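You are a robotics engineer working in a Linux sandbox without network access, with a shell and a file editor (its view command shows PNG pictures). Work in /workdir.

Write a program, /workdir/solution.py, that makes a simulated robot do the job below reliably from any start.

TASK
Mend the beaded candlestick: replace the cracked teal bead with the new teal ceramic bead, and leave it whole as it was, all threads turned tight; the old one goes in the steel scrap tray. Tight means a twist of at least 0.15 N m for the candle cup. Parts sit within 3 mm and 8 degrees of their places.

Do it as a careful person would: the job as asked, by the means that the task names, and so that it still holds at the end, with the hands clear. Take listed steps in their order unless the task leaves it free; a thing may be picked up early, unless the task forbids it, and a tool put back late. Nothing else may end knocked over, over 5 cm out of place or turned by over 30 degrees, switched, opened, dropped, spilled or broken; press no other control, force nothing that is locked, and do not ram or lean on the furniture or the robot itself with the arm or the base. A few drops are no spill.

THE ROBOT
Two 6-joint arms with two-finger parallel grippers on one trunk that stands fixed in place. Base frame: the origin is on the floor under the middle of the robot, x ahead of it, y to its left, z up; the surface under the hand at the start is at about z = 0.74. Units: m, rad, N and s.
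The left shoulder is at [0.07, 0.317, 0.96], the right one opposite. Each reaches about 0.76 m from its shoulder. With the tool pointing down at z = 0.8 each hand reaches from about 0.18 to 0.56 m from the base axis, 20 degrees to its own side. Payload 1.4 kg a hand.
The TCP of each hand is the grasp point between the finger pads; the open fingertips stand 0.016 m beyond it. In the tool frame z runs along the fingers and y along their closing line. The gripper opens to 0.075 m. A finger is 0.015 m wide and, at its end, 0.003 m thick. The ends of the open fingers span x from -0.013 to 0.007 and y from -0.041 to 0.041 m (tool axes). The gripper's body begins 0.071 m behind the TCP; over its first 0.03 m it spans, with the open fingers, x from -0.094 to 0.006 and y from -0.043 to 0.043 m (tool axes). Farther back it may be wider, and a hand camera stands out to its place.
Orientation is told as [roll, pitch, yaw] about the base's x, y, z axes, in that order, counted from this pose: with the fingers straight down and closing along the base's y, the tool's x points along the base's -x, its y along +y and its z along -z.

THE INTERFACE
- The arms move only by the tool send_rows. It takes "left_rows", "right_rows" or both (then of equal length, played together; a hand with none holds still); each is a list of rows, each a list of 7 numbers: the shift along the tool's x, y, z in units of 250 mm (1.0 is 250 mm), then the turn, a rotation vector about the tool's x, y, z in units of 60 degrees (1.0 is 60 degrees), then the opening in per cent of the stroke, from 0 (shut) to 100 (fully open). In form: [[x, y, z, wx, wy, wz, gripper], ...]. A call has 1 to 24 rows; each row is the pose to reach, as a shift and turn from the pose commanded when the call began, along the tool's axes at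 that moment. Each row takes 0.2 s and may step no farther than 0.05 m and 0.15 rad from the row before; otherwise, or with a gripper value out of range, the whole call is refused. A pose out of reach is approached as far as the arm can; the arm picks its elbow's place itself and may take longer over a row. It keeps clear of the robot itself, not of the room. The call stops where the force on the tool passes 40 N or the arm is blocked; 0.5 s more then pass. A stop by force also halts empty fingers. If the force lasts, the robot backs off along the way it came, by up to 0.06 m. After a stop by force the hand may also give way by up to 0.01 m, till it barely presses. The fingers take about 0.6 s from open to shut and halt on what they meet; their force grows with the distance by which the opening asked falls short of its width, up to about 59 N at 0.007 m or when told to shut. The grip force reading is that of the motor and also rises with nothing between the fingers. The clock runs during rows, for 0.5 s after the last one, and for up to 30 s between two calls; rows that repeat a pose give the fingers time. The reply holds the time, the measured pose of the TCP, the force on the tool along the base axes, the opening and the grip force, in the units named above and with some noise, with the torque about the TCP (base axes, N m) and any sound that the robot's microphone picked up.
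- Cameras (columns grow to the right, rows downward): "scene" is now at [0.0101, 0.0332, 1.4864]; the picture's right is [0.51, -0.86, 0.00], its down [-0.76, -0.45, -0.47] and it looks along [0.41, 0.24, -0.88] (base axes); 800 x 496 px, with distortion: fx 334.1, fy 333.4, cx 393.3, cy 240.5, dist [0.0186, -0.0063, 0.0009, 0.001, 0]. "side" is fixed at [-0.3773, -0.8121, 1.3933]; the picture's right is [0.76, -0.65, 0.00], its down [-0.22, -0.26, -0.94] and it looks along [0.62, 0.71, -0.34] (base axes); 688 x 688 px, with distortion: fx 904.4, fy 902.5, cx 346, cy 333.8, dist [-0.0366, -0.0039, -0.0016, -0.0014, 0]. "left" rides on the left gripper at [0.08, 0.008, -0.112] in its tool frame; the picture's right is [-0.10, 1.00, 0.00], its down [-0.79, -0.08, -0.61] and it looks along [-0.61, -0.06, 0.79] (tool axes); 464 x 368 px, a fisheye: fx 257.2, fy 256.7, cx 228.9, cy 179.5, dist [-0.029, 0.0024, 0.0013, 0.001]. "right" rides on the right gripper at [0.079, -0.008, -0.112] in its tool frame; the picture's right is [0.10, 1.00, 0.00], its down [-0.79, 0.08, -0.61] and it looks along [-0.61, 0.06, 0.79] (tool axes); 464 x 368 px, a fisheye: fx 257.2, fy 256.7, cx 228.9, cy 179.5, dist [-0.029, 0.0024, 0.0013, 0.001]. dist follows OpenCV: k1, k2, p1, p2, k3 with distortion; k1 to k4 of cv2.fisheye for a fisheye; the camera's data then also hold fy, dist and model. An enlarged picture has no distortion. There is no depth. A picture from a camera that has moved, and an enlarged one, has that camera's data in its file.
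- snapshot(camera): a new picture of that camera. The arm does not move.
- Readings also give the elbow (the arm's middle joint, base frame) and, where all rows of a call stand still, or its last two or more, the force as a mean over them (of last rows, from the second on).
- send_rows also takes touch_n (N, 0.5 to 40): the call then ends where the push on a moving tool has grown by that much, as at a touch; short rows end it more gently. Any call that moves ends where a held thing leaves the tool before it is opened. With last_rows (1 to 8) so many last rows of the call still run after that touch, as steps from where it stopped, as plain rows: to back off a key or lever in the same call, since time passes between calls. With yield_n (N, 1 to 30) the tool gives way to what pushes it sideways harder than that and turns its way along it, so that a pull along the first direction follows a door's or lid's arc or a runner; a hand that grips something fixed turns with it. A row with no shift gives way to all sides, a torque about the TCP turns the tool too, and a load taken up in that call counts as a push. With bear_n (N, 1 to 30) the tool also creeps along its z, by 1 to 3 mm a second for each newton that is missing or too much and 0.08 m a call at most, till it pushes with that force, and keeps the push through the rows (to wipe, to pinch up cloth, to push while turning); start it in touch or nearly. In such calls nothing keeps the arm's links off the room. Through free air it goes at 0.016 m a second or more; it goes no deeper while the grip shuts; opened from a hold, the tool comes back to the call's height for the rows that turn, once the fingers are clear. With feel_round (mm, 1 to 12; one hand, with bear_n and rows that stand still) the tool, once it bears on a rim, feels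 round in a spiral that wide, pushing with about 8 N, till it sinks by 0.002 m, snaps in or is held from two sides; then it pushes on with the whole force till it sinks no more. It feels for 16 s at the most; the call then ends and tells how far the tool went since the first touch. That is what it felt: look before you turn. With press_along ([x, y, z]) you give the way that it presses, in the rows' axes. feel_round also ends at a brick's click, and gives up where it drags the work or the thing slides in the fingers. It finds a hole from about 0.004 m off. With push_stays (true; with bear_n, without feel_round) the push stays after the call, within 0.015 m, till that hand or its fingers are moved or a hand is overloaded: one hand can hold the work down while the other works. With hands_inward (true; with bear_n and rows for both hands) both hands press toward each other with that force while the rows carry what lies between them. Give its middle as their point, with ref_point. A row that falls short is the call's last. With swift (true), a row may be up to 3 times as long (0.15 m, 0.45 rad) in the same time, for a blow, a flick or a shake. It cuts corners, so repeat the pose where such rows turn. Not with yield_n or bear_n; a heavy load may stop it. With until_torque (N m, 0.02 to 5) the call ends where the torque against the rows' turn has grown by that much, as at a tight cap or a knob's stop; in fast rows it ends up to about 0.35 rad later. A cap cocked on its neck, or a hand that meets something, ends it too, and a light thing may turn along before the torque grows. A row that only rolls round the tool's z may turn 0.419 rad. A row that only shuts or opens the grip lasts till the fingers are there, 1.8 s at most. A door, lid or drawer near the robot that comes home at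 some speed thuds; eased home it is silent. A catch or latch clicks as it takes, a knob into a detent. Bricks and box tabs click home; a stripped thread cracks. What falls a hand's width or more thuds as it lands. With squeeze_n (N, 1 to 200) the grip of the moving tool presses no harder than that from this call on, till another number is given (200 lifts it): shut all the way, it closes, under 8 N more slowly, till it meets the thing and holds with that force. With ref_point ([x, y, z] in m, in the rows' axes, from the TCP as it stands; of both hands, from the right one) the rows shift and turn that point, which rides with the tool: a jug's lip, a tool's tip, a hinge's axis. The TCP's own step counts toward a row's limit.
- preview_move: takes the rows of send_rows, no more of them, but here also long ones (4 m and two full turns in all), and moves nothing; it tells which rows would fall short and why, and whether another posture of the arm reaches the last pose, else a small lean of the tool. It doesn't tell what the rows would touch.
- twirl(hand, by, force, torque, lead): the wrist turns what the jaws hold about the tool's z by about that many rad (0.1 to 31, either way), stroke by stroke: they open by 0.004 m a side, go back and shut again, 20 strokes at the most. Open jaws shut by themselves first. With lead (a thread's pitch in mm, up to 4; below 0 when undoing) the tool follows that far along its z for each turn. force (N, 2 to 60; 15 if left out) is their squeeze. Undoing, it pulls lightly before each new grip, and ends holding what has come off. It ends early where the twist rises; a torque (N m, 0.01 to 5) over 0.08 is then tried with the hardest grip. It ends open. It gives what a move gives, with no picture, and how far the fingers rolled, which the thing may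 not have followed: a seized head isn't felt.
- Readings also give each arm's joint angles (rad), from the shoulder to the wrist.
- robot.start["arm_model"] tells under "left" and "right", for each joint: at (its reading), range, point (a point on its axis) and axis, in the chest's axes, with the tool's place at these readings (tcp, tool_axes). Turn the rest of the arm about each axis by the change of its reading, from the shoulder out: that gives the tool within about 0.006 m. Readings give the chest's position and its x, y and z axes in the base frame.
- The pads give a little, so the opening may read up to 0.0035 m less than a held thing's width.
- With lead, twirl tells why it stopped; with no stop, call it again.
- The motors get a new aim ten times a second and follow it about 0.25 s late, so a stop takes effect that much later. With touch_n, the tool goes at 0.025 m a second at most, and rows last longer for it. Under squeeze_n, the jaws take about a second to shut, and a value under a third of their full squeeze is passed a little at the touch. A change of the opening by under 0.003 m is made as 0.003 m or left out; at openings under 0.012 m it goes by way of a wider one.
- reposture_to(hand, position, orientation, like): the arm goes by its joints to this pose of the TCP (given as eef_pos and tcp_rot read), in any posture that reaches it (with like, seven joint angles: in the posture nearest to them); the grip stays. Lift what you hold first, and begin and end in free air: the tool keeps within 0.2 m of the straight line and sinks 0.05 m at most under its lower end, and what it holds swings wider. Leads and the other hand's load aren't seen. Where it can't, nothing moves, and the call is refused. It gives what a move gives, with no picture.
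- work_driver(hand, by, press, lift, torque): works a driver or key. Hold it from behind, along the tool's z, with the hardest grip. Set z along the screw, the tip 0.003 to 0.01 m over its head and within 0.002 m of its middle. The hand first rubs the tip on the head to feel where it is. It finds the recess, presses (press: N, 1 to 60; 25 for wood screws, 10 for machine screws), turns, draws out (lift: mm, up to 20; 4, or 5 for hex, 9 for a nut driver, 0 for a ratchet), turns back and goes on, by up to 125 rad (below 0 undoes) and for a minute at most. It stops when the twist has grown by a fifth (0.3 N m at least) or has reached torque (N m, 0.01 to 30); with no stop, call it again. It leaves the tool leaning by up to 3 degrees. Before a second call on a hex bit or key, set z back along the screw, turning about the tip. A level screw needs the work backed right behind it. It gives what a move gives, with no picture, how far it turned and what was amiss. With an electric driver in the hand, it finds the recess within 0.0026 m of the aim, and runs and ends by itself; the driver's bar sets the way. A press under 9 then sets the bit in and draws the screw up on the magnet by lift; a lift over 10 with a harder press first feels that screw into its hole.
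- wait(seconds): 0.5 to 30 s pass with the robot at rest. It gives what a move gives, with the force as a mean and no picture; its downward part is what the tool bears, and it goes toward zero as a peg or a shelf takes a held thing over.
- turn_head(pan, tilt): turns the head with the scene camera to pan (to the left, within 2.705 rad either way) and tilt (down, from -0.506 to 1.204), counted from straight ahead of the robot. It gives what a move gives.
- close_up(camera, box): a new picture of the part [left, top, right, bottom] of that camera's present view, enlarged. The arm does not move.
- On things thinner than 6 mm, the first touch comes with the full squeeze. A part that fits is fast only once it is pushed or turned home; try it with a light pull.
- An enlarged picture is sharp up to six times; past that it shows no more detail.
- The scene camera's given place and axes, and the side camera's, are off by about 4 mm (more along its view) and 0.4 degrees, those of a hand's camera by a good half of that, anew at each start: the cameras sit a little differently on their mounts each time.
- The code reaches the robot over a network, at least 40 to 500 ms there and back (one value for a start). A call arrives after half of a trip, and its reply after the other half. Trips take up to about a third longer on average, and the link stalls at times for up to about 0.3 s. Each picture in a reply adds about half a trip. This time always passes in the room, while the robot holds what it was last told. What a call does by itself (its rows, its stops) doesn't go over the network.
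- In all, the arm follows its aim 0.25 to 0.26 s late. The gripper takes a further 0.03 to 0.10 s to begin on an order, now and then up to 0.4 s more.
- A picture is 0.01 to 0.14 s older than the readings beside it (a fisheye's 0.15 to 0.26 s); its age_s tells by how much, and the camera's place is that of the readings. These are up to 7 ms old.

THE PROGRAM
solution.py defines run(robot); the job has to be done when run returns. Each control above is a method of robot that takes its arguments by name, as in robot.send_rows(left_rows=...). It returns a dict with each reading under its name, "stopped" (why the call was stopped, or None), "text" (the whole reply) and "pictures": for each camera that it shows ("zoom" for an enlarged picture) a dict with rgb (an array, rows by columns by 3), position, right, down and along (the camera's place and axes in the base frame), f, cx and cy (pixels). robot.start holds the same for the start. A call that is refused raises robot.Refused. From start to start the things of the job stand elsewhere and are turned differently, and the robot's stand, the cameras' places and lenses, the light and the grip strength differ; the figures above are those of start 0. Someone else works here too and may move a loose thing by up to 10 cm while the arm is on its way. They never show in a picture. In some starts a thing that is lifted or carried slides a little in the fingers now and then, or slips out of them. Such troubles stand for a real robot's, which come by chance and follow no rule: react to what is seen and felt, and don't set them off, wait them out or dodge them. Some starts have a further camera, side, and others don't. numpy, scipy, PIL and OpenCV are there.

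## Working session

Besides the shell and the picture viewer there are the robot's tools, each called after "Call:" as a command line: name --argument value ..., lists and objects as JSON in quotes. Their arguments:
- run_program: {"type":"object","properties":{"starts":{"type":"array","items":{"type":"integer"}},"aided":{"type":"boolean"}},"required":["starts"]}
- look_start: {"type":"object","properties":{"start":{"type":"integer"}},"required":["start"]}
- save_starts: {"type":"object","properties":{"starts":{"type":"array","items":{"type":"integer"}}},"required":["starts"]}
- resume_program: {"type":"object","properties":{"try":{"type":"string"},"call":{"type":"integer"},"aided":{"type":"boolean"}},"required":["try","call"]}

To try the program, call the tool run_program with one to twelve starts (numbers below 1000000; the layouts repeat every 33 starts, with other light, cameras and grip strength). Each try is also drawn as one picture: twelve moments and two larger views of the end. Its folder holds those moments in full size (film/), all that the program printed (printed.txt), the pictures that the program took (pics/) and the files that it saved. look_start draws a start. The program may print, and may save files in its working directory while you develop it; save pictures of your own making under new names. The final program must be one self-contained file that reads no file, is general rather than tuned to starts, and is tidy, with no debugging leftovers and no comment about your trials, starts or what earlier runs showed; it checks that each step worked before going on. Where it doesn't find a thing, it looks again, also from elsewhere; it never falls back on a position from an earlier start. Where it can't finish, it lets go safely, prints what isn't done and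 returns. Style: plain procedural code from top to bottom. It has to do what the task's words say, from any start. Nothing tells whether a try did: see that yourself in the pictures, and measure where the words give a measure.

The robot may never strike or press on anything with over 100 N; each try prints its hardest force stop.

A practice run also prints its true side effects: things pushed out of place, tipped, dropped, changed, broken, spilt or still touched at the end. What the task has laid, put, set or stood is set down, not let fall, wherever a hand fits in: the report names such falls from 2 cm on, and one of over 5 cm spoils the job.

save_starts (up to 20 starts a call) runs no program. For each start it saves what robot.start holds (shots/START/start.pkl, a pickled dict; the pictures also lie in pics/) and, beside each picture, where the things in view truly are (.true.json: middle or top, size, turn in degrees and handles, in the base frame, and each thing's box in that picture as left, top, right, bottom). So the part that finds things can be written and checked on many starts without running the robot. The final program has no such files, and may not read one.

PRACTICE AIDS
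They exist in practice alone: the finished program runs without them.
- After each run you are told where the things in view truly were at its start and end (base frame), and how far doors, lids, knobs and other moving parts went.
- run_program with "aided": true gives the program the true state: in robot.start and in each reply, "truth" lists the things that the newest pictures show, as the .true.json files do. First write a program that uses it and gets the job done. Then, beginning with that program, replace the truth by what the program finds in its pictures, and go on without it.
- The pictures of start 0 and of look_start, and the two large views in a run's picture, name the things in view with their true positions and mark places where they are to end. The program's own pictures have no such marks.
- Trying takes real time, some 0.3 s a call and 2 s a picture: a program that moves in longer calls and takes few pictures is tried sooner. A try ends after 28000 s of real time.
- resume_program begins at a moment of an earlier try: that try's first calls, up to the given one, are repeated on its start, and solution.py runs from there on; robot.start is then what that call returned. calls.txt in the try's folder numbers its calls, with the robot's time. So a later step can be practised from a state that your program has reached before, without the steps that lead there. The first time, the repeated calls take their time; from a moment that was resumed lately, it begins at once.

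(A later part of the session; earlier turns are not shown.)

Call:
run_program --starts '[52,53,54,55,57,59,62,64,65,43,48,50]' --aided true

```text
start 52: the program ran to its end; ended at 786 s after 436 calls; force stops 0; side effects: w stick teal on the floor; picture: runs/029_start52/film.png
truly, at the start (base frame, m): candlestick foot middle [0.411, 0.251, 0.817], turned -39.0 degrees; blue ceramic bead middle [0.411, 0.251, 0.774], turned -39.0 degrees; brass spacer middle [0.411, 0.251, 0.793], turned -39.0 degrees; teal ceramic bead middle [0.257, 0.333, 0.755], turned 47.0 degrees; brass spacer middle [0.411, 0.251, 0.836], turned -39.0 degrees; red melon bead middle [0.411, 0.251, 0.853], turned -39.0 degrees; white ceramic bead middle [0.411, 0.251, 0.874], turned -39.0 degrees; candle cup middle [0.411, 0.251, 0.902], turned -39.0 degrees; cracked teal bead middle [0.411, 0.251, 0.814], turned -39.0 degrees; w scrap tray top [0.44, -0.05, 0.744], turned -90.0 degrees; steel scrap tray middle [0.44, -0.05, 0.75], turned -90.0 degrees; leaflet middle [0.639, 0.072, 0.873], turned -82.0 degrees; pack of steel rods middle [0.825, -0.23, 0.77], turned -87.0 degrees
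truly, at the end (base frame, m): candlestick foot middle [0.411, 0.25, 0.817], turned -39.0 degrees; blue ceramic bead middle [0.411, 0.25, 0.774], turned -39.0 degrees; brass spacer middle [0.411, 0.25, 0.793], turned -40.0 degrees; teal ceramic bead middle [0.218, 0.341, 0.015], turned 92.0 degrees; brass spacer middle [0.412, 0.251, 0.836], turned -68.0 degrees; red melon bead middle [0.41, 0.251, 0.853], turned -69.0 degrees; white ceramic bead middle [0.411, 0.251, 0.874], turned -93.0 degrees; candle cup middle [0.411, 0.25, 0.902], turned -22.0 degrees; cracked teal bead middle [0.41, 0.25, 0.814], turned -88.0 degrees; w scrap tray top [0.44, -0.05, 0.744], turned -90.0 degrees
Looking again, because the old part slipped out of the fingers.
Looking again, because the new part slipped out of the fingers.
Not done, because the old part is nowhere to be seen: the last check is open.

start 53: the program ran to its end; ended at 635 s after 374 calls; force stops 0; side effects: none; picture: runs/029_start53/film.png
truly, at the start (base frame, m): candlestick foot middle [0.544, 0.265, 0.817], turned -66.0 degrees; blue ceramic bead middle [0.544, 0.265, 0.774], turned -66.0 degrees; brass spacer middle [0.544, 0.265, 0.793], turned -66.0 degrees; teal ceramic bead middle [0.409, 0.345, 0.755], turned -75.0 degrees; brass spacer middle [0.544, 0.265, 0.836], turned -66.0 degrees; red melon bead middle [0.544, 0.265, 0.853], turned -66.0 degrees; white ceramic bead middle [0.544, 0.265, 0.874], turned -66.0 degrees; candle cup middle [0.544, 0.265, 0.902], turned -66.0 degrees; cracked teal bead middle [0.544, 0.265, 0.814], turned -66.0 degrees; w scrap tray top [0.54, 0.0, 0.744], turned -90.0 degrees; steel scrap tray middle [0.54, 0.0, 0.75], turned -90.0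 degrees
truly, at the end (base frame, m): candlestick foot middle [0.54, 0.267, 0.817], turned -63.0 degrees; blue ceramic bead middle [0.54, 0.267, 0.774], turned -63.0 degrees; brass spacer middle [0.539, 0.267, 0.793], turned -63.0 degrees; teal ceramic bead middle [0.539, 0.268, 0.814], turned -94.0 degrees; brass spacer middle [0.54, 0.267, 0.836], turned -65.0 degrees; red melon bead middle [0.539, 0.267, 0.853], turned -64.0 degrees; white ceramic bead middle [0.539, 0.268, 0.874], turned -65.0 degrees; candle cup middle [0.54, 0.267, 0.902], turned -53.0 degrees; cracked teal bead middle [0.533, -0.002, 0.759], turned -84.0 degrees; w scrap tray top [0.54, 0.0, 0.744], turned -90.0 degrees
Looking again, because the spacer part is not where it was.
Done: the new bead is on, the cup is tight and the cracked bead is in the tray.

start 54: the program ran to its end; ended at 772 s after 393 calls; force stops 0; side effects: none; picture: runs/029_start54/film.png
truly, at the start (base frame, m): candlestick foot middle [0.513, 0.203, 0.817], turned -70.0 degrees; blue ceramic bead middle [0.513, 0.203, 0.774], turned -70.0 degrees; brass spacer middle [0.513, 0.203, 0.793], turned -70.0 degrees; teal ceramic bead middle [0.402, 0.293, 0.755], turned 91.0 degrees; brass spacer middle [0.513, 0.203, 0.836], turned -70.0 degrees; red melon bead middle [0.513, 0.203, 0.853], turned -70.0 degrees; white ceramic bead middle [0.513, 0.203, 0.874], turned -70.0 degrees; candle cup middle [0.513, 0.203, 0.902], turned -70.0 degrees; cracked teal bead middle [0.513, 0.203, 0.814], turned -70.0 degrees; w scrap tray top [0.49, -0.05, 0.744], turned -90.0 degrees; steel scrap tray middle [0.49, -0.05, 0.75], turned -90.0 degrees
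truly, at the end (base frame, m): candlestick foot middle [0.508, 0.202, 0.817], turned -69.0 degrees; blue ceramic bead middle [0.508, 0.202, 0.774], turned -70.0 degrees; brass spacer middle [0.508, 0.202, 0.793], turned -70.0 degrees; teal ceramic bead middle [0.508, 0.202, 0.814], turned 59.0 degrees; brass spacer middle [0.508, 0.202, 0.836], turned -71.0 degrees; red melon bead middle [0.508, 0.202, 0.853], turned -50.0 degrees; white ceramic bead middle [0.508, 0.202, 0.874], turned -73.0 degrees; candle cup middle [0.508, 0.202, 0.902], turned -31.0 degrees; cracked teal bead middle [0.492, -0.05, 0.759], turned -65.0 degrees; w scrap tray top [0.49, -0.05, 0.744], turned -90.0 degrees
Looking again, because the new part is not where it was.
Done: the new bead is on, the cup is tight and the cracked bead is in the tray.

start 55: the program ran to its end; ended at 609 s after 342 calls; force stops 0; side effects: none; picture: runs/029_start55/film.png
truly, at the start (base frame, m): candlestick foot middle [0.375, 0.142, 0.817], turned -124.0 degrees; blue ceramic bead middle [0.375, 0.142, 0.774], turned -124.0 degrees; brass spacer middle [0.375, 0.142, 0.793], turned -124.0 degrees; teal ceramic bead middle [0.255, 0.294, 0.755], turned 65.0 degrees; brass spacer middle [0.375, 0.142, 0.836], turned -124.0 degrees; red melon bead middle [0.375, 0.142, 0.853], turned -124.0 degrees; white ceramic bead middle [0.375, 0.142, 0.874], turned -124.0 degrees; candle cup middle [0.375, 0.142, 0.902], turned -124.0 degrees; cracked teal bead middle [0.375, 0.142, 0.814], turned -124.0 degrees; w scrap tray top [0.44, -0.15, 0.744], turned -90.0 degrees; steel scrap tray middle [0.44, -0.15, 0.75], turned -90.0 degrees; pack of steel rods middle [0.825, -0.33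, 0.77], turned -87.0 degrees
truly, at the end (base frame, m): candlestick foot middle [0.375, 0.142, 0.817], turned -124.0 degrees; blue ceramic bead middle [0.375, 0.142, 0.774], turned -125.0 degrees; brass spacer middle [0.375, 0.142, 0.793], turned -125.0 degrees; teal ceramic bead middle [0.374, 0.142, 0.814], turned -59.0 degrees; brass spacer middle [0.375, 0.142, 0.836], turned -125.0 degrees; red melon bead middle [0.375, 0.143, 0.853], turned -126.0 degrees; white ceramic bead middle [0.375, 0.143, 0.874], turned -126.0 degrees; candle cup middle [0.375, 0.142, 0.902], turned -111.0 degrees; cracked teal bead middle [0.453, -0.159, 0.759], turned -147.0 degrees; w scrap tray top [0.44, -0.15, 0.744], turned -90.0 degrees
Done: the new bead is on, the cup is tight and the cracked bead is in the tray.

start 57: the program ran to its end; ended at 704 s after 357 calls; force stops 0; side effects: none; picture: runs/029_start57/film.png
truly, at the start (base frame, m): candlestick foot middle [0.502, 0.252, 0.817], turned -139.0 degrees; blue ceramic bead middle [0.502, 0.252, 0.774], turned -139.0 degrees; brass spacer middle [0.502, 0.252, 0.793], turned -139.0 degrees; teal ceramic bead middle [0.493, 0.133, 0.755], turned 127.0 degrees; brass spacer middle [0.502, 0.252, 0.836], turned -139.0 degrees; red melon bead middle [0.502, 0.252, 0.853], turned -139.0 degrees; white ceramic bead middle [0.502, 0.252, 0.874], turned -139.0 degrees; candle cup middle [0.502, 0.252, 0.902], turned -139.0 degrees; cracked teal bead middle [0.502, 0.252, 0.814], turned -139.0 degrees; w scrap tray top [0.49, -0.1, 0.744], turned -90.0 degrees; steel scrap tray middle [0.49, -0.1, 0.75], turned -90.0 degrees
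truly, at the end (base frame, m): candlestick foot middle [0.503, 0.256, 0.817], turned -136.0 degrees; blue ceramic bead middle [0.503, 0.256, 0.774], turned -136.0 degrees; brass spacer middle [0.503, 0.256, 0.793], turned -137.0 degrees; teal ceramic bead middle [0.502, 0.256, 0.814], turned 135.0 degrees; brass spacer middle [0.503, 0.255, 0.836], turned -141.0 degrees; red melon bead middle [0.503, 0.255, 0.853], turned -138.0 degrees; white ceramic bead middle [0.504, 0.255, 0.874], turned -135.0 degrees; candle cup middle [0.503, 0.256, 0.902], turned -127.0 degrees; cracked teal bead middle [0.488, -0.104, 0.759], turned -152.0 degrees; w scrap tray top [0.49, -0.1, 0.744], turned -90.0 degrees
Looking again, because the hand fell short of its aim.
Done: the new bead is on, the cup is tight and the cracked bead is in the tray.

start 59: the program ran to its end; ended at 713 s after 359 calls; force stops 0; side effects: none; picture: runs/029_start59/film.png
truly, at the start (base frame, m): candlestick foot middle [0.449, 0.273, 0.817], turned -88.0 degrees; blue ceramic bead middle [0.449, 0.273, 0.774], turned -88.0 degrees; brass spacer middle [0.449, 0.273, 0.793], turned -88.0 degrees; teal ceramic bead middle [0.347, 0.185, 0.755], turned 136.0 degrees; brass spacer middle [0.449, 0.273, 0.836], turned -88.0 degrees; red melon bead middle [0.449, 0.273, 0.853], turned -88.0 degrees; white ceramic bead middle [0.449, 0.273, 0.874], turned -88.0 degrees; candle cup middle [0.449, 0.273, 0.902], turned -88.0 degrees; cracked teal bead middle [0.449, 0.273, 0.814], turned -88.0 degrees; w scrap tray top [0.425, 0.017, 0.744], turned -152.0 degrees; steel scrap tray middle [0.425, 0.017, 0.75], turned -152.0 degrees
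truly, at the end (base frame, m): candlestick foot middle [0.449, 0.274, 0.817], turned -91.0 degrees; blue ceramic bead middle [0.449, 0.274, 0.774], turned -91.0 degrees; brass spacer middle [0.449, 0.274, 0.793], turned -91.0 degrees; teal ceramic bead middle [0.449, 0.273, 0.814], turned -175.0 degrees; brass spacer middle [0.449, 0.273, 0.836], turned -62.0 degrees; red melon bead middle [0.449, 0.273, 0.853], turned -63.0 degrees; white ceramic bead middle [0.449, 0.273, 0.874], turned -63.0 degrees; candle cup middle [0.449, 0.274, 0.902], turned -161.0 degrees; cracked teal bead middle [0.425, 0.017, 0.759], turned -123.0 degrees; w scrap tray top [0.425, 0.017, 0.744], turned -152.0 degrees
Looking again, because the new part slipped out of the fingers.
Done: the new bead is on, the cup is tight and the cracked bead is in the tray.

start 62: the program ran to its end; ended at 642 s after 338 calls; force stops 0; side effects: none; picture: runs/029_start62/film.png
truly, at the start (base frame, m): candlestick foot middle [0.442, 0.273, 0.817], turned -91.0 degrees; blue ceramic bead middle [0.442, 0.273, 0.774], turned -91.0 degrees; brass spacer middle [0.442, 0.273, 0.793], turned -91.0 degrees; teal ceramic bead middle [0.508, 0.174, 0.755], turned -32.0 degrees; brass spacer middle [0.442, 0.273, 0.836], turned -91.0 degrees; red melon bead middle [0.442, 0.273, 0.853], turned -91.0 degrees; white ceramic bead middle [0.442, 0.273, 0.874], turned -91.0 degrees; candle cup middle [0.442, 0.273, 0.902], turned -91.0 degrees; cracked teal bead middle [0.442, 0.273, 0.814], turned -91.0 degrees; w scrap tray top [0.49, -0.05, 0.744], turned -90.0 degrees; steel scrap tray middle [0.49, -0.05, 0.75], turned -90.0 degrees
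truly, at the end (base frame, m): candlestick foot middle [0.441, 0.272, 0.817], turned -90.0 degrees; blue ceramic bead middle [0.441, 0.272, 0.774], turned -91.0 degrees; brass spacer middle [0.441, 0.272, 0.793], turned -91.0 degrees; teal ceramic bead middle [0.441, 0.273, 0.814], turned 67.0 degrees; brass spacer middle [0.442, 0.272, 0.836], turned -90.0 degrees; red melon bead middle [0.441, 0.272, 0.853], turned -91.0 degrees; white ceramic bead middle [0.441, 0.273, 0.874], turned -68.0 degrees; candle cup middle [0.441, 0.272, 0.902], turned -67.0 degrees; cracked teal bead middle [0.496, -0.055, 0.759], turned -127.0 degrees; w scrap tray top [0.49, -0.05, 0.744], turned -90.0 degrees
Done: the new bead is on, the cup is tight and the cracked bead is in the tray.

start 64: the program ran to its end; ended at 636 s after 365 calls; force stops 0; side effects: none; picture: runs/029_start64/film.png
truly, at the start (base frame, m): candlestick foot middle [0.473, 0.234, 0.817], turned -115.0 degrees; blue ceramic bead middle [0.473, 0.234, 0.774], turned -115.0 degrees; brass spacer middle [0.473, 0.234, 0.793], turned -115.0 degrees; teal ceramic bead middle [0.339, 0.286, 0.755], turned 44.0 degrees; brass spacer middle [0.473, 0.234, 0.836], turned -115.0 degrees; red melon bead middle [0.473, 0.234, 0.853], turned -115.0 degrees; white ceramic bead middle [0.473, 0.234, 0.874], turned -115.0 degrees; candle cup middle [0.473, 0.234, 0.902], turned -115.0 degrees; cracked teal bead middle [0.473, 0.234, 0.814], turned -115.0 degrees; w scrap tray top [0.49, -0.15, 0.744], turned -90.0 degrees; steel scrap tray middle [0.49, -0.15, 0.75], turned -90.0 degrees
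truly, at the end (base frame, m): candlestick foot middle [0.475, 0.235, 0.817], turned -115.0 degrees; blue ceramic bead middle [0.475, 0.235, 0.774], turned -116.0 degrees; brass spacer middle [0.475, 0.235, 0.793], turned -116.0 degrees; teal ceramic bead middle [0.474, 0.235, 0.814], turned -12.0 degrees; brass spacer middle [0.475, 0.236, 0.836], turned -117.0 degrees; red melon bead middle [0.474, 0.236, 0.853], turned 179.0 degrees; white ceramic bead middle [0.474, 0.236, 0.874], turned -117.0 degrees; candle cup middle [0.475, 0.235, 0.902], turned 102.0 degrees; cracked teal bead middle [0.473, -0.137, 0.759], turned -151.0 degrees; w scrap tray top [0.49, -0.15, 0.744], turned -90.0 degrees
Done: the new bead is on, the cup is tight and the cracked bead is in the tray.

start 65: the program ran to its end; ended at 313 s after 139 calls; force stops 0; side effects: w stick red is still touched; picture: runs/029_start65/film.png
truly, at the start (base frame, m): candlestick foot middle [0.442, 0.117, 0.817], turned -64.0 degrees; blue ceramic bead middle [0.442, 0.117, 0.774], turned -64.0 degrees; brass spacer middle [0.442, 0.117, 0.793], turned -64.0 degrees; teal ceramic bead middle [0.32, 0.155, 0.755], turned -135.0 degrees; brass spacer middle [0.442, 0.117, 0.836], turned -64.0 degrees; red melon bead middle [0.442, 0.117, 0.853], turned -64.0 degrees; white ceramic bead middle [0.442, 0.117, 0.874], turned -64.0 degrees; candle cup middle [0.442, 0.117, 0.902], turned -64.0 degrees; cracked teal bead middle [0.442, 0.117, 0.814], turned -64.0 degrees; w scrap tray top [0.49, -0.2, 0.744], turned -90.0 degrees; steel scrap tray middle [0.49, -0.2, 0.75], turned -90.0 degrees; leaflet middle [0.683, 0.167, 0.873], turned -86.0 degrees
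truly, at the end (base frame, m): candlestick foot middle [0.349, 0.062, 0.817], turned -63.0 degrees; blue ceramic bead middle [0.349, 0.062, 0.774], turned -63.0 degrees; brass spacer middle [0.349, 0.062, 0.793], turned -63.0 degrees; teal ceramic bead middle [0.32, 0.155, 0.755], turned -135.0 degrees; brass spacer middle [0.349, 0.062, 0.836], turned -63.0 degrees; red melon bead middle [0.154, 0.536, 0.991], turned -22.0 degrees; white ceramic bead middle [0.466, 0.071, 0.749], turned -75.0 degrees; candle cup middle [0.332, -0.048, 0.759], turned -53.0 degrees; cracked teal bead middle [0.349, 0.062, 0.814], turned -63.0 degrees; w scrap tray top [0.49, -0.2, 0.744], turned -90.0 degrees
The left hand could not get clear: there is no room to set the red part down.
Not done, because there is no room to set the red part down: the cracked bead is not in the tray, the candlestick is not rebuilt with the new bead, the cup is not tight.

start 43: the program ran to its end; ended at 786 s after 411 calls; force stops 0; side effects: none; picture: runs/029_start43/film.png
truly, at the start (base frame, m): candlestick foot middle [0.479, 0.172, 0.817], turned -85.0 degrees; blue ceramic bead middle [0.479, 0.172, 0.774], turned -85.0 degrees; brass spacer middle [0.479, 0.172, 0.793], turned -85.0 degrees; teal ceramic bead middle [0.46, 0.345, 0.755], turned 85.0 degrees; brass spacer middle [0.479, 0.172, 0.836], turned -85.0 degrees; red melon bead middle [0.479, 0.172, 0.853], turned -85.0 degrees; white ceramic bead middle [0.479, 0.172, 0.874], turned -85.0 degrees; candle cup middle [0.479, 0.172, 0.902], turned -85.0 degrees; cracked teal bead middle [0.479, 0.172, 0.814], turned -85.0 degrees; w scrap tray top [0.54, -0.15, 0.744], turned -90.0 degrees; steel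 scrap tray middle [0.54, -0.15, 0.75], turned -90.0 degrees; leaflet middle [0.703, 0.197, 0.873], turned -76.0 degrees
truly, at the end (base frame, m): candlestick foot middle [0.479, 0.176, 0.817], turned -86.0 degrees; blue ceramic bead middle [0.479, 0.176, 0.774], turned -86.0 degrees; brass spacer middle [0.479, 0.176, 0.793], turned -86.0 degrees; teal ceramic bead middle [0.479, 0.176, 0.814], turned 57.0 degrees; brass spacer middle [0.48, 0.175, 0.836], turned -87.0 degrees; red melon bead middle [0.479, 0.177, 0.853], turned -144.0 degrees; white ceramic bead middle [0.479, 0.176, 0.874], turned -88.0 degrees; candle cup middle [0.479, 0.176, 0.902], turned -76.0 degrees; cracked teal bead middle [0.538, -0.145, 0.759], turned -130.0 degrees; w scrap tray top [0.54, -0.15, 0.744], turned -90.0 degrees
Looking again, because the red part is not where it was.
Done: the new bead is on, the cup is tight and the cracked bead is in the tray.

start 48: the program ran to its end; ended at 744 s after 450 calls; force stops 0; side effects: none; picture: runs/029_start48/film.png
truly, at the start (base frame, m): candlestick foot middle [0.435, 0.149, 0.817], turned -60.0 degrees; blue ceramic bead middle [0.435, 0.149, 0.774], turned -60.0 degrees; brass spacer middle [0.435, 0.149, 0.793], turned -60.0 degrees; teal ceramic bead middle [0.376, 0.391, 0.755], turned -55.0 degrees; brass spacer middle [0.435, 0.149, 0.836], turned -60.0 degrees; red melon bead middle [0.435, 0.149, 0.853], turned -60.0 degrees; white ceramic bead middle [0.435, 0.149, 0.874], turned -60.0 degrees; candle cup middle [0.435, 0.149, 0.902], turned -60.0 degrees; cracked teal bead middle [0.435, 0.149, 0.814], turned -60.0 degrees; w scrap tray top [0.49, -0.05, 0.744], turned -90.0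 degrees; steel scrap tray middle [0.49, -0.05, 0.75], turned -90.0 degrees; leaflet middle [0.703, 0.275, 0.873], turned -85.0 degrees
truly, at the end (base frame, m): candlestick foot middle [0.44, 0.151, 0.817], turned -59.0 degrees; blue ceramic bead middle [0.44, 0.151, 0.774], turned -59.0 degrees; brass spacer middle [0.44, 0.151, 0.793], turned -59.0 degrees; teal ceramic bead middle [0.44, 0.151, 0.814], turned -65.0 degrees; brass spacer middle [0.441, 0.151, 0.836], turned -36.0 degrees; red melon bead middle [0.44, 0.151, 0.853], turned -71.0 degrees; white ceramic bead middle [0.44, 0.151, 0.874], turned -32.0 degrees; candle cup middle [0.44, 0.151, 0.902], turned -73.0 degrees; cracked teal bead middle [0.491, -0.056, 0.759], turned -108.0 degrees; w scrap tray top [0.49, -0.05, 0.744], turned -90.0 degrees
Looking again, because the spacer part slipped out of the fingers.
Looking again, because the spacer part is not where it was.
Looking again, because the cup part slipped out of the fingers.
Done: the new bead is on, the cup is tight and the cracked bead is in the tray.

start 50: the program ran to its end; ended at 627 s after 371 calls; force stops 0; side effects: none; picture: runs/029_start50/film.png
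truly, at the start (base frame, m): candlestick foot middle [0.481, 0.241, 0.817], turned -70.0 degrees; blue ceramic bead middle [0.481, 0.241, 0.774], turned -70.0 degrees; brass spacer middle [0.481, 0.241, 0.793], turned -70.0 degrees; teal ceramic bead middle [0.38, 0.36, 0.755], turned -172.0 degrees; brass spacer middle [0.481, 0.241, 0.836], turned -70.0 degrees; red melon bead middle [0.481, 0.241, 0.853], turned -70.0 degrees; white ceramic bead middle [0.481, 0.241, 0.874], turned -70.0 degrees; candle cup middle [0.481, 0.241, 0.902], turned -70.0 degrees; cracked teal bead middle [0.481, 0.241, 0.814], turned -70.0 degrees; w scrap tray top [0.49, -0.05, 0.744], turned -90.0 degrees; steel scrap tray middle [0.49, -0.05, 0.75], turned -90.0 degrees
truly, at the end (base frame, m): candlestick foot middle [0.481, 0.245, 0.817], turned -69.0 degrees; blue ceramic bead middle [0.481, 0.245, 0.774], turned -69.0 degrees; brass spacer middle [0.481, 0.245, 0.793], turned -69.0 degrees; teal ceramic bead middle [0.481, 0.245, 0.814], turned 166.0 degrees; brass spacer middle [0.482, 0.245, 0.836], turned -69.0 degrees; red melon bead middle [0.481, 0.244, 0.853], turned -70.0 degrees; white ceramic bead middle [0.482, 0.245, 0.874], turned -70.0 degrees; candle cup middle [0.481, 0.245, 0.902], turned -45.0 degrees; cracked teal bead middle [0.498, -0.058, 0.759], turned -102.0 degrees; w scrap tray top [0.49, -0.05, 0.744], turned -90.0 degrees
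Done: the new bead is on, the cup is tight and the cracked bead is in the tray.
```

```bash
cd /workdir; ls; ls runs | tail -15; wc -l dev/src/*.py; cat dev/build.sh
```

```text
__pycache__
dev
pics
runs
shots
solution.py
start0
028_start18
028_start27
028_start8
029_start43
029_start48
029_start50
029_start52
029_start53
029_start54
029_start55
029_start57
029_start59
029_start62
029_start64
029_start65
  193 dev/src/1_head.py
  219 dev/src/2_vision.py
  350 dev/src/3_arms.py
  306 dev/src/4_bench.py
  553 dev/src/5_steps.py
 1621 total
#!/bin/sh
# build.sh [final]: join the sources; final strips the development lines
cd /workdir/dev; cat src/[1-9]*.py > main.py
if [ "$1" = final ]; then grep -v '#DEV$' main.py > ../solution.py; else cp main.py ../solution.py; fi
python3 -m py_compile ../solution.py && wc -l ../solution.py
```

```bash
cd /workdir; cat dev/src/1_head.py dev/src/2_vision.py
```

```text
"""Mend the beaded candlestick: swap its cracked teal bead for the new one and screw the cup tight.

The head camera maps the bench. The hand cameras place each part exactly, by fitting its known
outline to the edges in an enlarged picture. Lengths are in m, except in the outlines (mm).
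"""
import time
from types import SimpleNamespace

import cv2
import numpy as np
from scipy.spatial.transform import Rotation
import sys; sys.path.insert(0, '/workdir/dev'); import dbg  #DEV

MM = 0.001
UP = np.array([0.0, 0.0, 1.0])
FINGERS_DOWN = np.diag([-1.0, 1.0, -1.0])
JOINTS = [0, 1, 3, 4, 5, 6]   # the readings that belong to real joints
STROKE = 0.075                # of the gripper
FINGERTIP = 0.0155            # beyond the TCP
PALM = 0.0615                 # free depth behind the TCP

FOOT_TOP = 0.022
ROD_TOP = 0.154
THREAD_START = 0.149          # height of the cup's base where it takes the thread
PITCH = 0.001
TRAY = np.array([0.13, 0.11, 0.02])
BROKEN = ["blue", "spacer", "old", "spacer", "red", "white", "cup"]
MENDED = ["blue", "spacer", "new", "spacer", "red", "white", "cup"]

WORK_RADIUS = 0.395           # within this, an upright hand reaches over the rod
CRUISE = 0.21                 # height of the TCP over the table that clears the candlestick
LOW = 0.085                   # the same where nothing tall is in the way
HOVER = 0.06                  # of the hand over the place where it grips
TWISTS = (0.0, 0.4, -0.4, 0.8, -0.8, 1.2, -1.2, 1.55, -1.55)   # wrist rolls to choose from
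LEANS = (0.0, 0.15, 0.3, 0.45, 0.6)                            # outward leans of the fingers
SWINGS = LEANS + (-0.15, -0.3, -0.45, -0.6)
HALF_TWIST = 1.8              # wrist roll to either side in a screwing stroke
BEAD_SQUEEZE = 40             # N
CUP_SQUEEZE = 50              # N
TIGHT = 0.45                  # N m as read, which includes the wrist's friction
STANDING = 0.35               # a part tilted by less than this stands on its end
MOST_STEPS = 60
MOST_MISHAPS = 12

CELL = 0.0025
GRID = np.dstack(np.meshgrid(np.arange(0.15, 0.92, CELL), np.arange(-0.7, 0.75, CELL), indexing="ij"))
CIRCLE = np.stack([f(np.linspace(0, 2 * np.pi, 96, endpoint=False)) for f in (np.cos, np.sin)], 1)


class Mishap(Exception):
    """A step failed in a way that a new look and another try may mend."""


class Stuck(Exception):
    """The job cannot go on."""


# ---------------------------------------------------------------- shapes
# A shape has solids (profiles of radius and height, turned about z), rings (radius, height),
# lines (3-D polylines) and hiders (solids that only cover the rest).

def bead(colour, radius, height, side, end, tip, rings=()):
    """A barrel-shaped bead; tip is how high above its base the fingertips take it."""
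    a = np.linspace(-np.pi / 2, np.pi / 2, 25)
    profile = np.c_[radius * np.abs(np.cos(a)) ** (2 / side),
                    height / 2 * (1 + np.sign(a) * np.abs(np.sin(a)) ** (2 / end))]
    return SimpleNamespace(colour=colour, width=2 * radius * MM, radius=radius * MM, height=height * MM,
                           waist=height / 2 * MM, tip=tip * MM, solids=[profile * MM],
                           rings=[np.array(ring) * MM for ring in rings])


PARTS = {
    "blue": bead("blue", 19.7, 25, 6.4, 2.2, 4),
    "spacer": bead("brass", 13.4, 12, 4.0, 2.7, 2, rings=[(4.8, 11.9), (4.8, 0.1)]),
    "old": bead("teal", 21.6, 31, 6.2, 2.7, 6),
    "new": bead("teal", 21.6, 31, 6.2, 2.7, 7),
    "red": bead("red", 17.6, 23, 6.5, 2.35, 3.5),
    "white": bead("white", 14.08, 18, 5.2, 3.6, 2.5),
    "cup": SimpleNamespace(
        colour="brass", width=29.5 * MM, radius=23.5 * MM, height=38 * MM, waist=12 * MM, tip=17.5 * MM,
        solids=[np.array(p) * MM for p in ([(8.9, 0), (8.9, 12)], [(8.9, 7), (21.8, 10.5), (23.5, 13)],
                                           [(14.4, 10.5), (14.4, 37)], [(15.5, 36), (15.5, 38)])],
        rings=[np.array((10.9, 38)) * MM]),
}
FOOT = [np.array(p) * MM for p in ([(49.95, 1.5), (49.95, 8)], [(43, 11.2), (39.8, 13.5), (18, 18.1)],
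                                   [(18, 18.1), (14, 22)])]
ROD = np.array([(2.5, 22), (2.5, 153), (1.6, 154)]) * MM


def seat(stack):
    """Height over the table at which the next part would sit on this stack."""
    return FOOT_TOP + sum(PARTS[name].height for name in stack)


def raised(solids, height):
    return [s + [0, height] for s in solids]


def part_shape(name):
    return {"solids": PARTS[name].solids, "rings": PARTS[name].rings}


def stick_shape(stack, with_beads=False):
    """The candlestick. Its beads have play on the rod, so for exact work they only hide things."""
    beads = [s for i, name in enumerate(stack) if name != "cup"
             for s in raised(PARTS[name].solids, seat(stack[:i]))]
    shape = {"solids": FOOT + [ROD], "rings": []}
    if "cup" in stack:
        shape = {"solids": FOOT + raised(PARTS["cup"].solids, seat(stack[:-1])),
                 "rings": raised(PARTS["cup"].rings, seat(stack[:-1]))}
    if with_beads:
        return {**shape, "solids": shape["solids"] + beads}
    return {**shape, "hiders": [s + [1.5 * MM, 0] for s in beads]}


def finger_shape(gap):
    """The edges of both fingertips that the hand's camera sees, in the tool frame."""
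    y = gap / 2 / MM
    edges = ([(x, y, z) for x, z in ((5.7, 15.6), (-3, 15.7), (-5.1, 15), (-8, 12), (-11, 8.6), (-17.8, 0.9))],
             [(6.7, y + 2.95, 13.8), (6.7, y + 7, -9)], [(6.7, y + 1.3, 15.3), (6.7, y + 2.3, 15.2)])
    return {"lines": [np.array(edge) * [MM, side * MM, MM] for side in (-1, 1) for edge in edges]}


def surface(profile, circle=CIRCLE):
    """Points all over the solid that a profile sweeps."""
    heights = np.repeat(profile[:, None, 1:], len(circle), 1)
    return np.concatenate([profile[:, None, :1] * circle, heights], 2).reshape(-1, 3)


def extent(shape, place, axes=np.eye(3)):
    points = [surface(s, CIRCLE[::6]) for s in shape.get("solids", [])] + shape.get("lines", [])
    return np.concatenate(points) @ axes.T + place


def tilt_of(name, axis):
    """How far a part with this axis is from standing. A bead stands on either end."""
    return np.arccos(np.clip(axis[2] if name == "cup" else abs(axis[2]), -1, 1))


def tilted_axes(tilt, count):
    return [turn(UP * k * np.pi / 6) @ turn([0, tilt, 0]) for k in range(count)]


def resting_axes(name):
    """The ways in which a part may rest on the table: standing, lying, and for the cup also askew or upturned."""
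    if name == "cup":
        return [np.eye(3), FINGERS_DOWN] + tilted_axes(0.68, 12) + tilted_axes(1.85, 12)
    return [np.eye(3)] + tilted_axes(np.pi / 2, 6)


def base_place(name, spot, axes):
    """Where the base of a part is that rests with these axes, its waist over a spot of the table."""
    offset = -axes[:, 2] * PARTS[name].waist
    return spot + offset - UP * extent(part_shape(name), offset, axes)[:, 2].min()


def spot_of(name, found):
    """The spot of the table under the waist of a part that rests where it was found."""
    return found.place - base_place(name, np.zeros(3), found.axes)


def width_across(name, part_axes, tool):
    """How wide a part is between the fingers: at its usual grip if it stands, else over all."""
    if tilt_of(name, part_axes[:, 2]) < STANDING:
        return PARTS[name].width
    return np.ptp(extent(part_shape(name), np.zeros(3), part_axes) @ tool[:, 1])


# ---------------------------------------------------------------- rotations

def turn(vector):
    return cv2.Rodrigues(np.asarray(vector, float))[0]


def turn_of(axes):
    return Rotation.from_matrix(axes).as_rotvec()


def facing(yaw, lean=0.0):
    """Tool axes with the fingers down, leaning out by lean toward the heading yaw."""
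    return turn(UP * yaw) @ FINGERS_DOWN @ turn([0, -lean, 0])


def yaw_and_lean(axes):
    yaw = np.arctan2(-axes[0, 1], axes[1, 1])
    return yaw, np.arctan2(axes[:2, 2] @ [np.cos(yaw), np.sin(yaw)], -axes[2, 2])


def apart(a, b):
    """Distance along the table."""
    return np.linalg.norm((np.asarray(a)[..., :2] - np.asarray(b)[..., :2]), axis=-1)


# ---------------------------------------------------------------- pictures

def camera_axes(pic):
    return np.array([pic["right"], pic["down"], pic["along"]], float)


def project(pic, points):
    x = (np.asarray(points, float) - pic["position"]) @ camera_axes(pic).T
    if pic.get("model") == "fisheye":
        r = np.hypot(x[..., 0], x[..., 1]) + 1e-12
        angle = np.arctan2(r, x[..., 2])
        u = x[..., :2] * (angle * np.polyval([*pic["dist"][::-1], 1], angle ** 2) / r)[..., None]
    else:
        u = x[..., :2] / np.maximum(x[..., 2:], 1e-3)
        if "dist" in pic:
            k1, k2, p1, p2, k3 = pic["dist"]
            a, b, r2 = u[..., 0], u[..., 1], (u ** 2).sum(-1)
            gain = np.polyval([k3, k2, k1, 1], np.minimum(r2, 4))
            u = np.stack([a * gain + 2 * p1 * a * b + p2 * (r2 + 2 * a * a),
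                          b * gain + p1 * (r2 + 2 * b * b) + 2 * p2 * a * b], -1)
    return u * [pic["f"], pic.get("fy", pic["f"])] + [pic["cx"], pic["cy"]]


def sample(image, pixels):
    pixels = pixels.astype(np.float32)
    return cv2.remap(image, pixels[..., 0], pixels[..., 1], cv2.INTER_LINEAR)


def tints(rgb):
    """Log ratios of blue to green and of green to red, and the brightness."""
    r, g, b = np.moveaxis(np.asarray(rgb, np.float32) + 4, -1, 0)
    return np.log(b / g), np.log(g / r), r + g + b


def has_colour(rgb, colour):
    blue, green, light = tints(rgb)
    return {"teal": (green > 0.25) & (blue < 0.25),
            "blue": (green > -0.3) & (blue > 0.3),
            "red": (green < -0.65) & (blue > -0.45),
            "white": (np.abs(green) < 0.3) & (np.abs(blue + 0.1) < 0.3) & (light > 200),
            "brass": (green > -0.75) & (green < 0.05) & (blue < -0.55)}[colour]


def in_view(pic, points):
    """Which points lie inside the picture, and not behind the hand that carries the camera."""
    pixels = project(pic, points)
    seen = ((pixels > 3) & (pixels < np.array(pic["rgb"].shape[1::-1]) - 4)).all(1)
    if "hand" in pic:
        tcp, axes, gap = pic["hand"]
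        eye, ends = (pic["position"] - tcp) @ axes / MM, (points - tcp) @ axes / MM
        ray = ends - eye
        across = np.where(np.abs(ray[:, 1]) < 1e-6, 1e-6, ray[:, 1])
        for depth in (-0.7, 1.5, 4, 7, 11, 15):
            share = (np.sign(across) * (gap / 2 / MM + depth) - eye[1]) / across
            x, _, z = (eye + ray * share[:, None]).T
            seen &= ~((share < 1) & (x < 8) & (z < 17) & (x - z > -21) & (depth < 4.5 + 0.18 * (15.5 - z)))
        seen &= eye[0] + ray[:, 0] * (-PALM / MM - eye[2]) / np.maximum(ray[:, 2], 1e-6) > 8
    return seen


def covered(points, eye, solids):
    """Which points (in the shape's frame) lie behind its solids."""
    way = eye - points
    way /= np.linalg.norm(way, axis=1)[:, None]
    steps = np.r_[np.arange(1, 30, 1.0), np.arange(30, 170, 2.0)] * MM
    trail = points[:, None] + way[:, None] * steps[:, None]
    radius, hidden = np.hypot(trail[..., 0], trail[..., 1]), np.zeros(len(points), bool)
    for s in solids:
        hidden |= (radius < np.interp(trail[..., 2], s[:, 1], s[:, 0], left=0, right=0) - 0.25 * MM).any(1)
    return hidden


def space_out(points, pixels, spacing):
    """Points evenly spaced along a polyline in the picture, with the line's normals there."""
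    edges = np.diff(pixels, axis=0)
    lengths = np.linalg.norm(edges, axis=1) + 1e-9
    run_up = np.r_[0, np.cumsum(lengths)]
    at = np.arange(min(spacing, run_up[-1]) / 2, run_up[-1] - 1e-3, max(spacing, run_up[-1] / 200))
    i = np.searchsorted(run_up, at, side="right") - 1
    share = ((at - run_up[i]) / lengths[i])[:, None]
    return points[i] * (1 - share) + points[i + 1] * share, np.c_[edges[i, 1], -edges[i, 0]] / lengths[i, None]


def outline(pic, shape, place, axes):
    """The visible outline: points (as offsets from place) and their normals in the picture."""
    pieces = []
    for profile in shape.get("solids", []) + [ring[None] for ring in shape.get("rings", [])]:
        points = surface(profile)
        pixels = project(pic, points @ axes.T + place)
        hull = cv2.convexHull(pixels.astype(np.float32), returnPoints=False)[:, 0]
        hull = np.r_[hull, hull[0]]
        pieces.append(space_out(points[hull], pixels[hull], 4))
    for line in shape.get("lines", []):
        pieces.append(space_out(line, project(pic, line @ axes.T + place), 2))
    points, normals = map(np.concatenate, zip(*pieces))
    hidden = covered(points, (pic["position"] - place) @ axes, shape.get("solids", []) + shape.get("hiders", []))
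    return points[~hidden] @ axes.T, normals[~hidden]


def gradients(pic, blur):
    if blur not in pic:
        lab = cv2.GaussianBlur(cv2.cvtColor(pic["rgb"].astype(np.float32) / 255, cv2.COLOR_RGB2Lab), (0, 0), blur)
        pic[blur] = [cv2.Sobel(lab, cv2.CV_32F, dx, 1 - dx, scale=1 / 8) for dx in (1, 0)]
    return pic[blur]


def best_shift(pic, pixels, normals, reach):
    """The shift, up to reach pixels, that lays an outline best on edges of the same direction."""
    gx, gy = gradients(pic, 1.5)
    xx, yy, xy = (gx * gx).sum(-1), (gy * gy).sum(-1), (gx * gy).sum(-1)
    field = cv2.GaussianBlur(np.dstack([xx - yy, 2 * xy]) / (xx + yy + 1)[..., None], (0, 0), 2)
    (height, width), reach = xx.shape, int(reach)
    field = np.pad(field, ((2 * reach,) * 2, (2 * reach,) * 2, (0, 0)))
    votes = np.zeros((2 * reach + 1,) * 2, np.float32)
    for (u, v), (a, b) in zip(np.round(pixels).astype(int), normals):
        if -reach <= u < width + reach and -reach <= v < height + reach:
            window = field[v + reach:v + 3 * reach + 1, u + reach:u + 3 * reach + 1]
            votes += window @ np.float32([a * a - b * b, 2 * a * b])
    return np.array(np.unravel_index(votes.argmax(), votes.shape))[::-1] - reach


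def edge_offsets(pic, pixels, normals, spread):
    """For each outline point: how far along its normal the likeliest edge lies, and how sure that is."""
    steps = np.arange(-np.ceil(2.5 * spread) - 1, np.ceil(2.5 * spread) + 1.1, 0.5)
    probes = pixels[:, None] + normals[:, None] * steps[:, None]
    tangents = np.c_[-normals[:, 1], normals[:, 0]][:, None]
    gx, gy = (sum(sample(g, probes + k * tangents) for k in (-1.5, 0, 1.5)) / 3 for g in gradients(pic, 1.0))
    nx, ny = normals[:, None, None, 0], normals[:, None, None, 1]
    strength = np.sqrt(np.maximum(((gx * nx + gy * ny) ** 2 - 3 * (gy * nx - gx * ny) ** 2).sum(-1), 0))
    peaks = np.zeros(strength.shape, bool)
    peaks[:, 1:-1] = (strength[:, 1:-1] >= strength[:, :-2]) & (strength[:, 1:-1] > strength[:, 2:])
    worth = peaks * strength / (strength + 1.5) * np.exp(-0.5 * (steps / spread) ** 2)
    i, j = np.arange(len(pixels)), np.clip(worth.argmax(1), 1, len(steps) - 2)
    before, top, after = strength[i, j - 1], strength[i, j], strength[i, j + 1]
    fine = np.clip(0.5 * (before - after) / np.minimum(before - 2 * top + after, -1e-6), -1, 1)
    return steps[j] + 0.5 * fine, worth[i, j]


def fit(pic, shape, place, axes=np.eye(3), reach=0.0, rise=0.02, tilt=0.004, spin=1e-4, spread=6.0):
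    """Fit a shape to a picture, from a guess that is off by up to reach across the view.

    rise, tilt and spin say how far its height and its turn may differ from the guess.
    """
    place, guess, guess_axes = np.array(place, float), np.array(place, float), axes
    if reach:
        offsets, normals = outline(pic, shape, place, axes)
        middle = offsets.mean(0) + place
        scale = (middle - pic["position"]) @ pic["along"] / pic["f"]
        shift = best_shift(pic, project(pic, offsets + place), normals, min(reach / scale, 150))
        ray = middle + camera_axes(pic)[:2].T @ shift * scale - pic["position"]
        place += pic["position"] + ray * (middle[2] - pic["position"][2]) / ray[2] - middle
    prior = np.diag(1 / np.array([0.05, 0.05, rise, tilt, tilt, spin]) ** 2)
    for sigma in np.geomspace(spread, 1.2, 8):
        offsets, normals = outline(pic, shape, place, axes)
        seen = in_view(pic, offsets + place)
        if seen.sum() < 12:
            return SimpleNamespace(place=place, axes=axes, score=0.0)
        offsets, normals = offsets[seen], normals[seen]
        pixels = project(pic, offsets + place)
        misses, worth = edge_offsets(pic, pixels, normals, sigma)
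        motions = (*np.eye(3), *[np.cross(axis, offsets) for axis in axes.T])
        slopes = np.stack([((project(pic, offsets + place + 1e-5 * m) - pixels) * normals).sum(1) / 1e-5
                           for m in motions], 1)
        pull, step = prior @ np.r_[guess - place, turn_of(axes.T @ guess_axes)], np.zeros(6)
        for _ in range(4):
            weights = worth / (1 + ((misses - slopes @ step) / (0.6 * sigma)) ** 2) / (10 * sigma)
            step = np.linalg.solve(slopes.T @ (slopes * weights[:, None]) + prior,
                                   slopes.T @ (weights * misses) + pull)
        place, axes = place + step[:3], axes @ turn(step[3:])
    found = SimpleNamespace(place=place, axes=axes, score=worth.mean() * min(1, 2.5 * seen.mean()))
    dbg.fitted(pic, shape, guess, guess_axes, found, pixels, worth, reach, rise, tilt)  #DEV
    return found


def colours_at(pic, found, profile):
    """The picture's colours on circles round a part's axis."""
    return sample(pic["rgb"], project(pic, surface(np.array(profile)) @ found.axes.T + found.place)[None])


def is_part(pic, name, found, least=0.4):
    """Whether the outline fits, and the body within it has the part's colour."""
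    part = PARTS[name]
    body = colours_at(pic, found, [(0.35 * part.width, 0.7 * part.height), (0.25 * part.width, 0.35 * part.height)])
    dbg.log('   is', name, 'score %.2f colour %.2f' % (found.score, has_colour(body, part.colour).mean()))  #DEV
    return found.score > least and has_colour(body, part.colour).mean() > 0.3


def hole_contrast(pic, name, found):
    """How dark a bead is where its hole should be. Its outline alone may leave two axes open."""
    if name == "cup":
        return 0.0
    middle = PARTS[name].height / 2
    side = np.sign((pic["position"] - found.place) @ found.axes[:, 2] - middle)
    hole, face = (np.median(tints(colours_at(pic, found, [(radius, middle + side * (middle - depth))]))[2])
                  for radius, depth in ((1.5 * MM, 1.2 * MM), (7 * MM, 0.2 * MM)))
    return np.clip(1 - hole / face, 0, 0.5)


def fit_resting(pic, name, spot, reach, rise):
    """Fit a loose part in each way that it may rest near a spot. Returns the best fit, or None."""
    def stands(found):
        return tilt_of(name, found.axes[:, 2]) < STANDING

    def merit(found):
        return found.score + 0.4 * hole_contrast(pic, name, found) + 0.03 * stands(found)

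    shape, fits = part_shape(name), []
    wide = 0.2 * PARTS[name].radius * pic["f"] / np.linalg.norm(spot - pic["position"])
    for axes in resting_axes(name):
        tilt, spread = (0.03, 5) if abs(axes[2, 2]) > 0.99 else (0.2, wide)
        fits.append(fit(pic, shape, base_place(name, spot, axes), axes, reach, rise, tilt, spread=spread))
    for spread in (1.5 * wide, wide):
        fits += [fit(pic, shape, found.place, found.axes, 0.004, rise, 0.2, spread=spread)
                 for found in sorted(fits, key=merit)[-4:] if not stands(found)]
    dbg.rested(name, fits, [hole_contrast(pic, name, f) for f in fits], [merit(f) for f in fits])  #DEV
    best = max(fits, key=merit)
    return best if is_part(pic, name, best) else None
```

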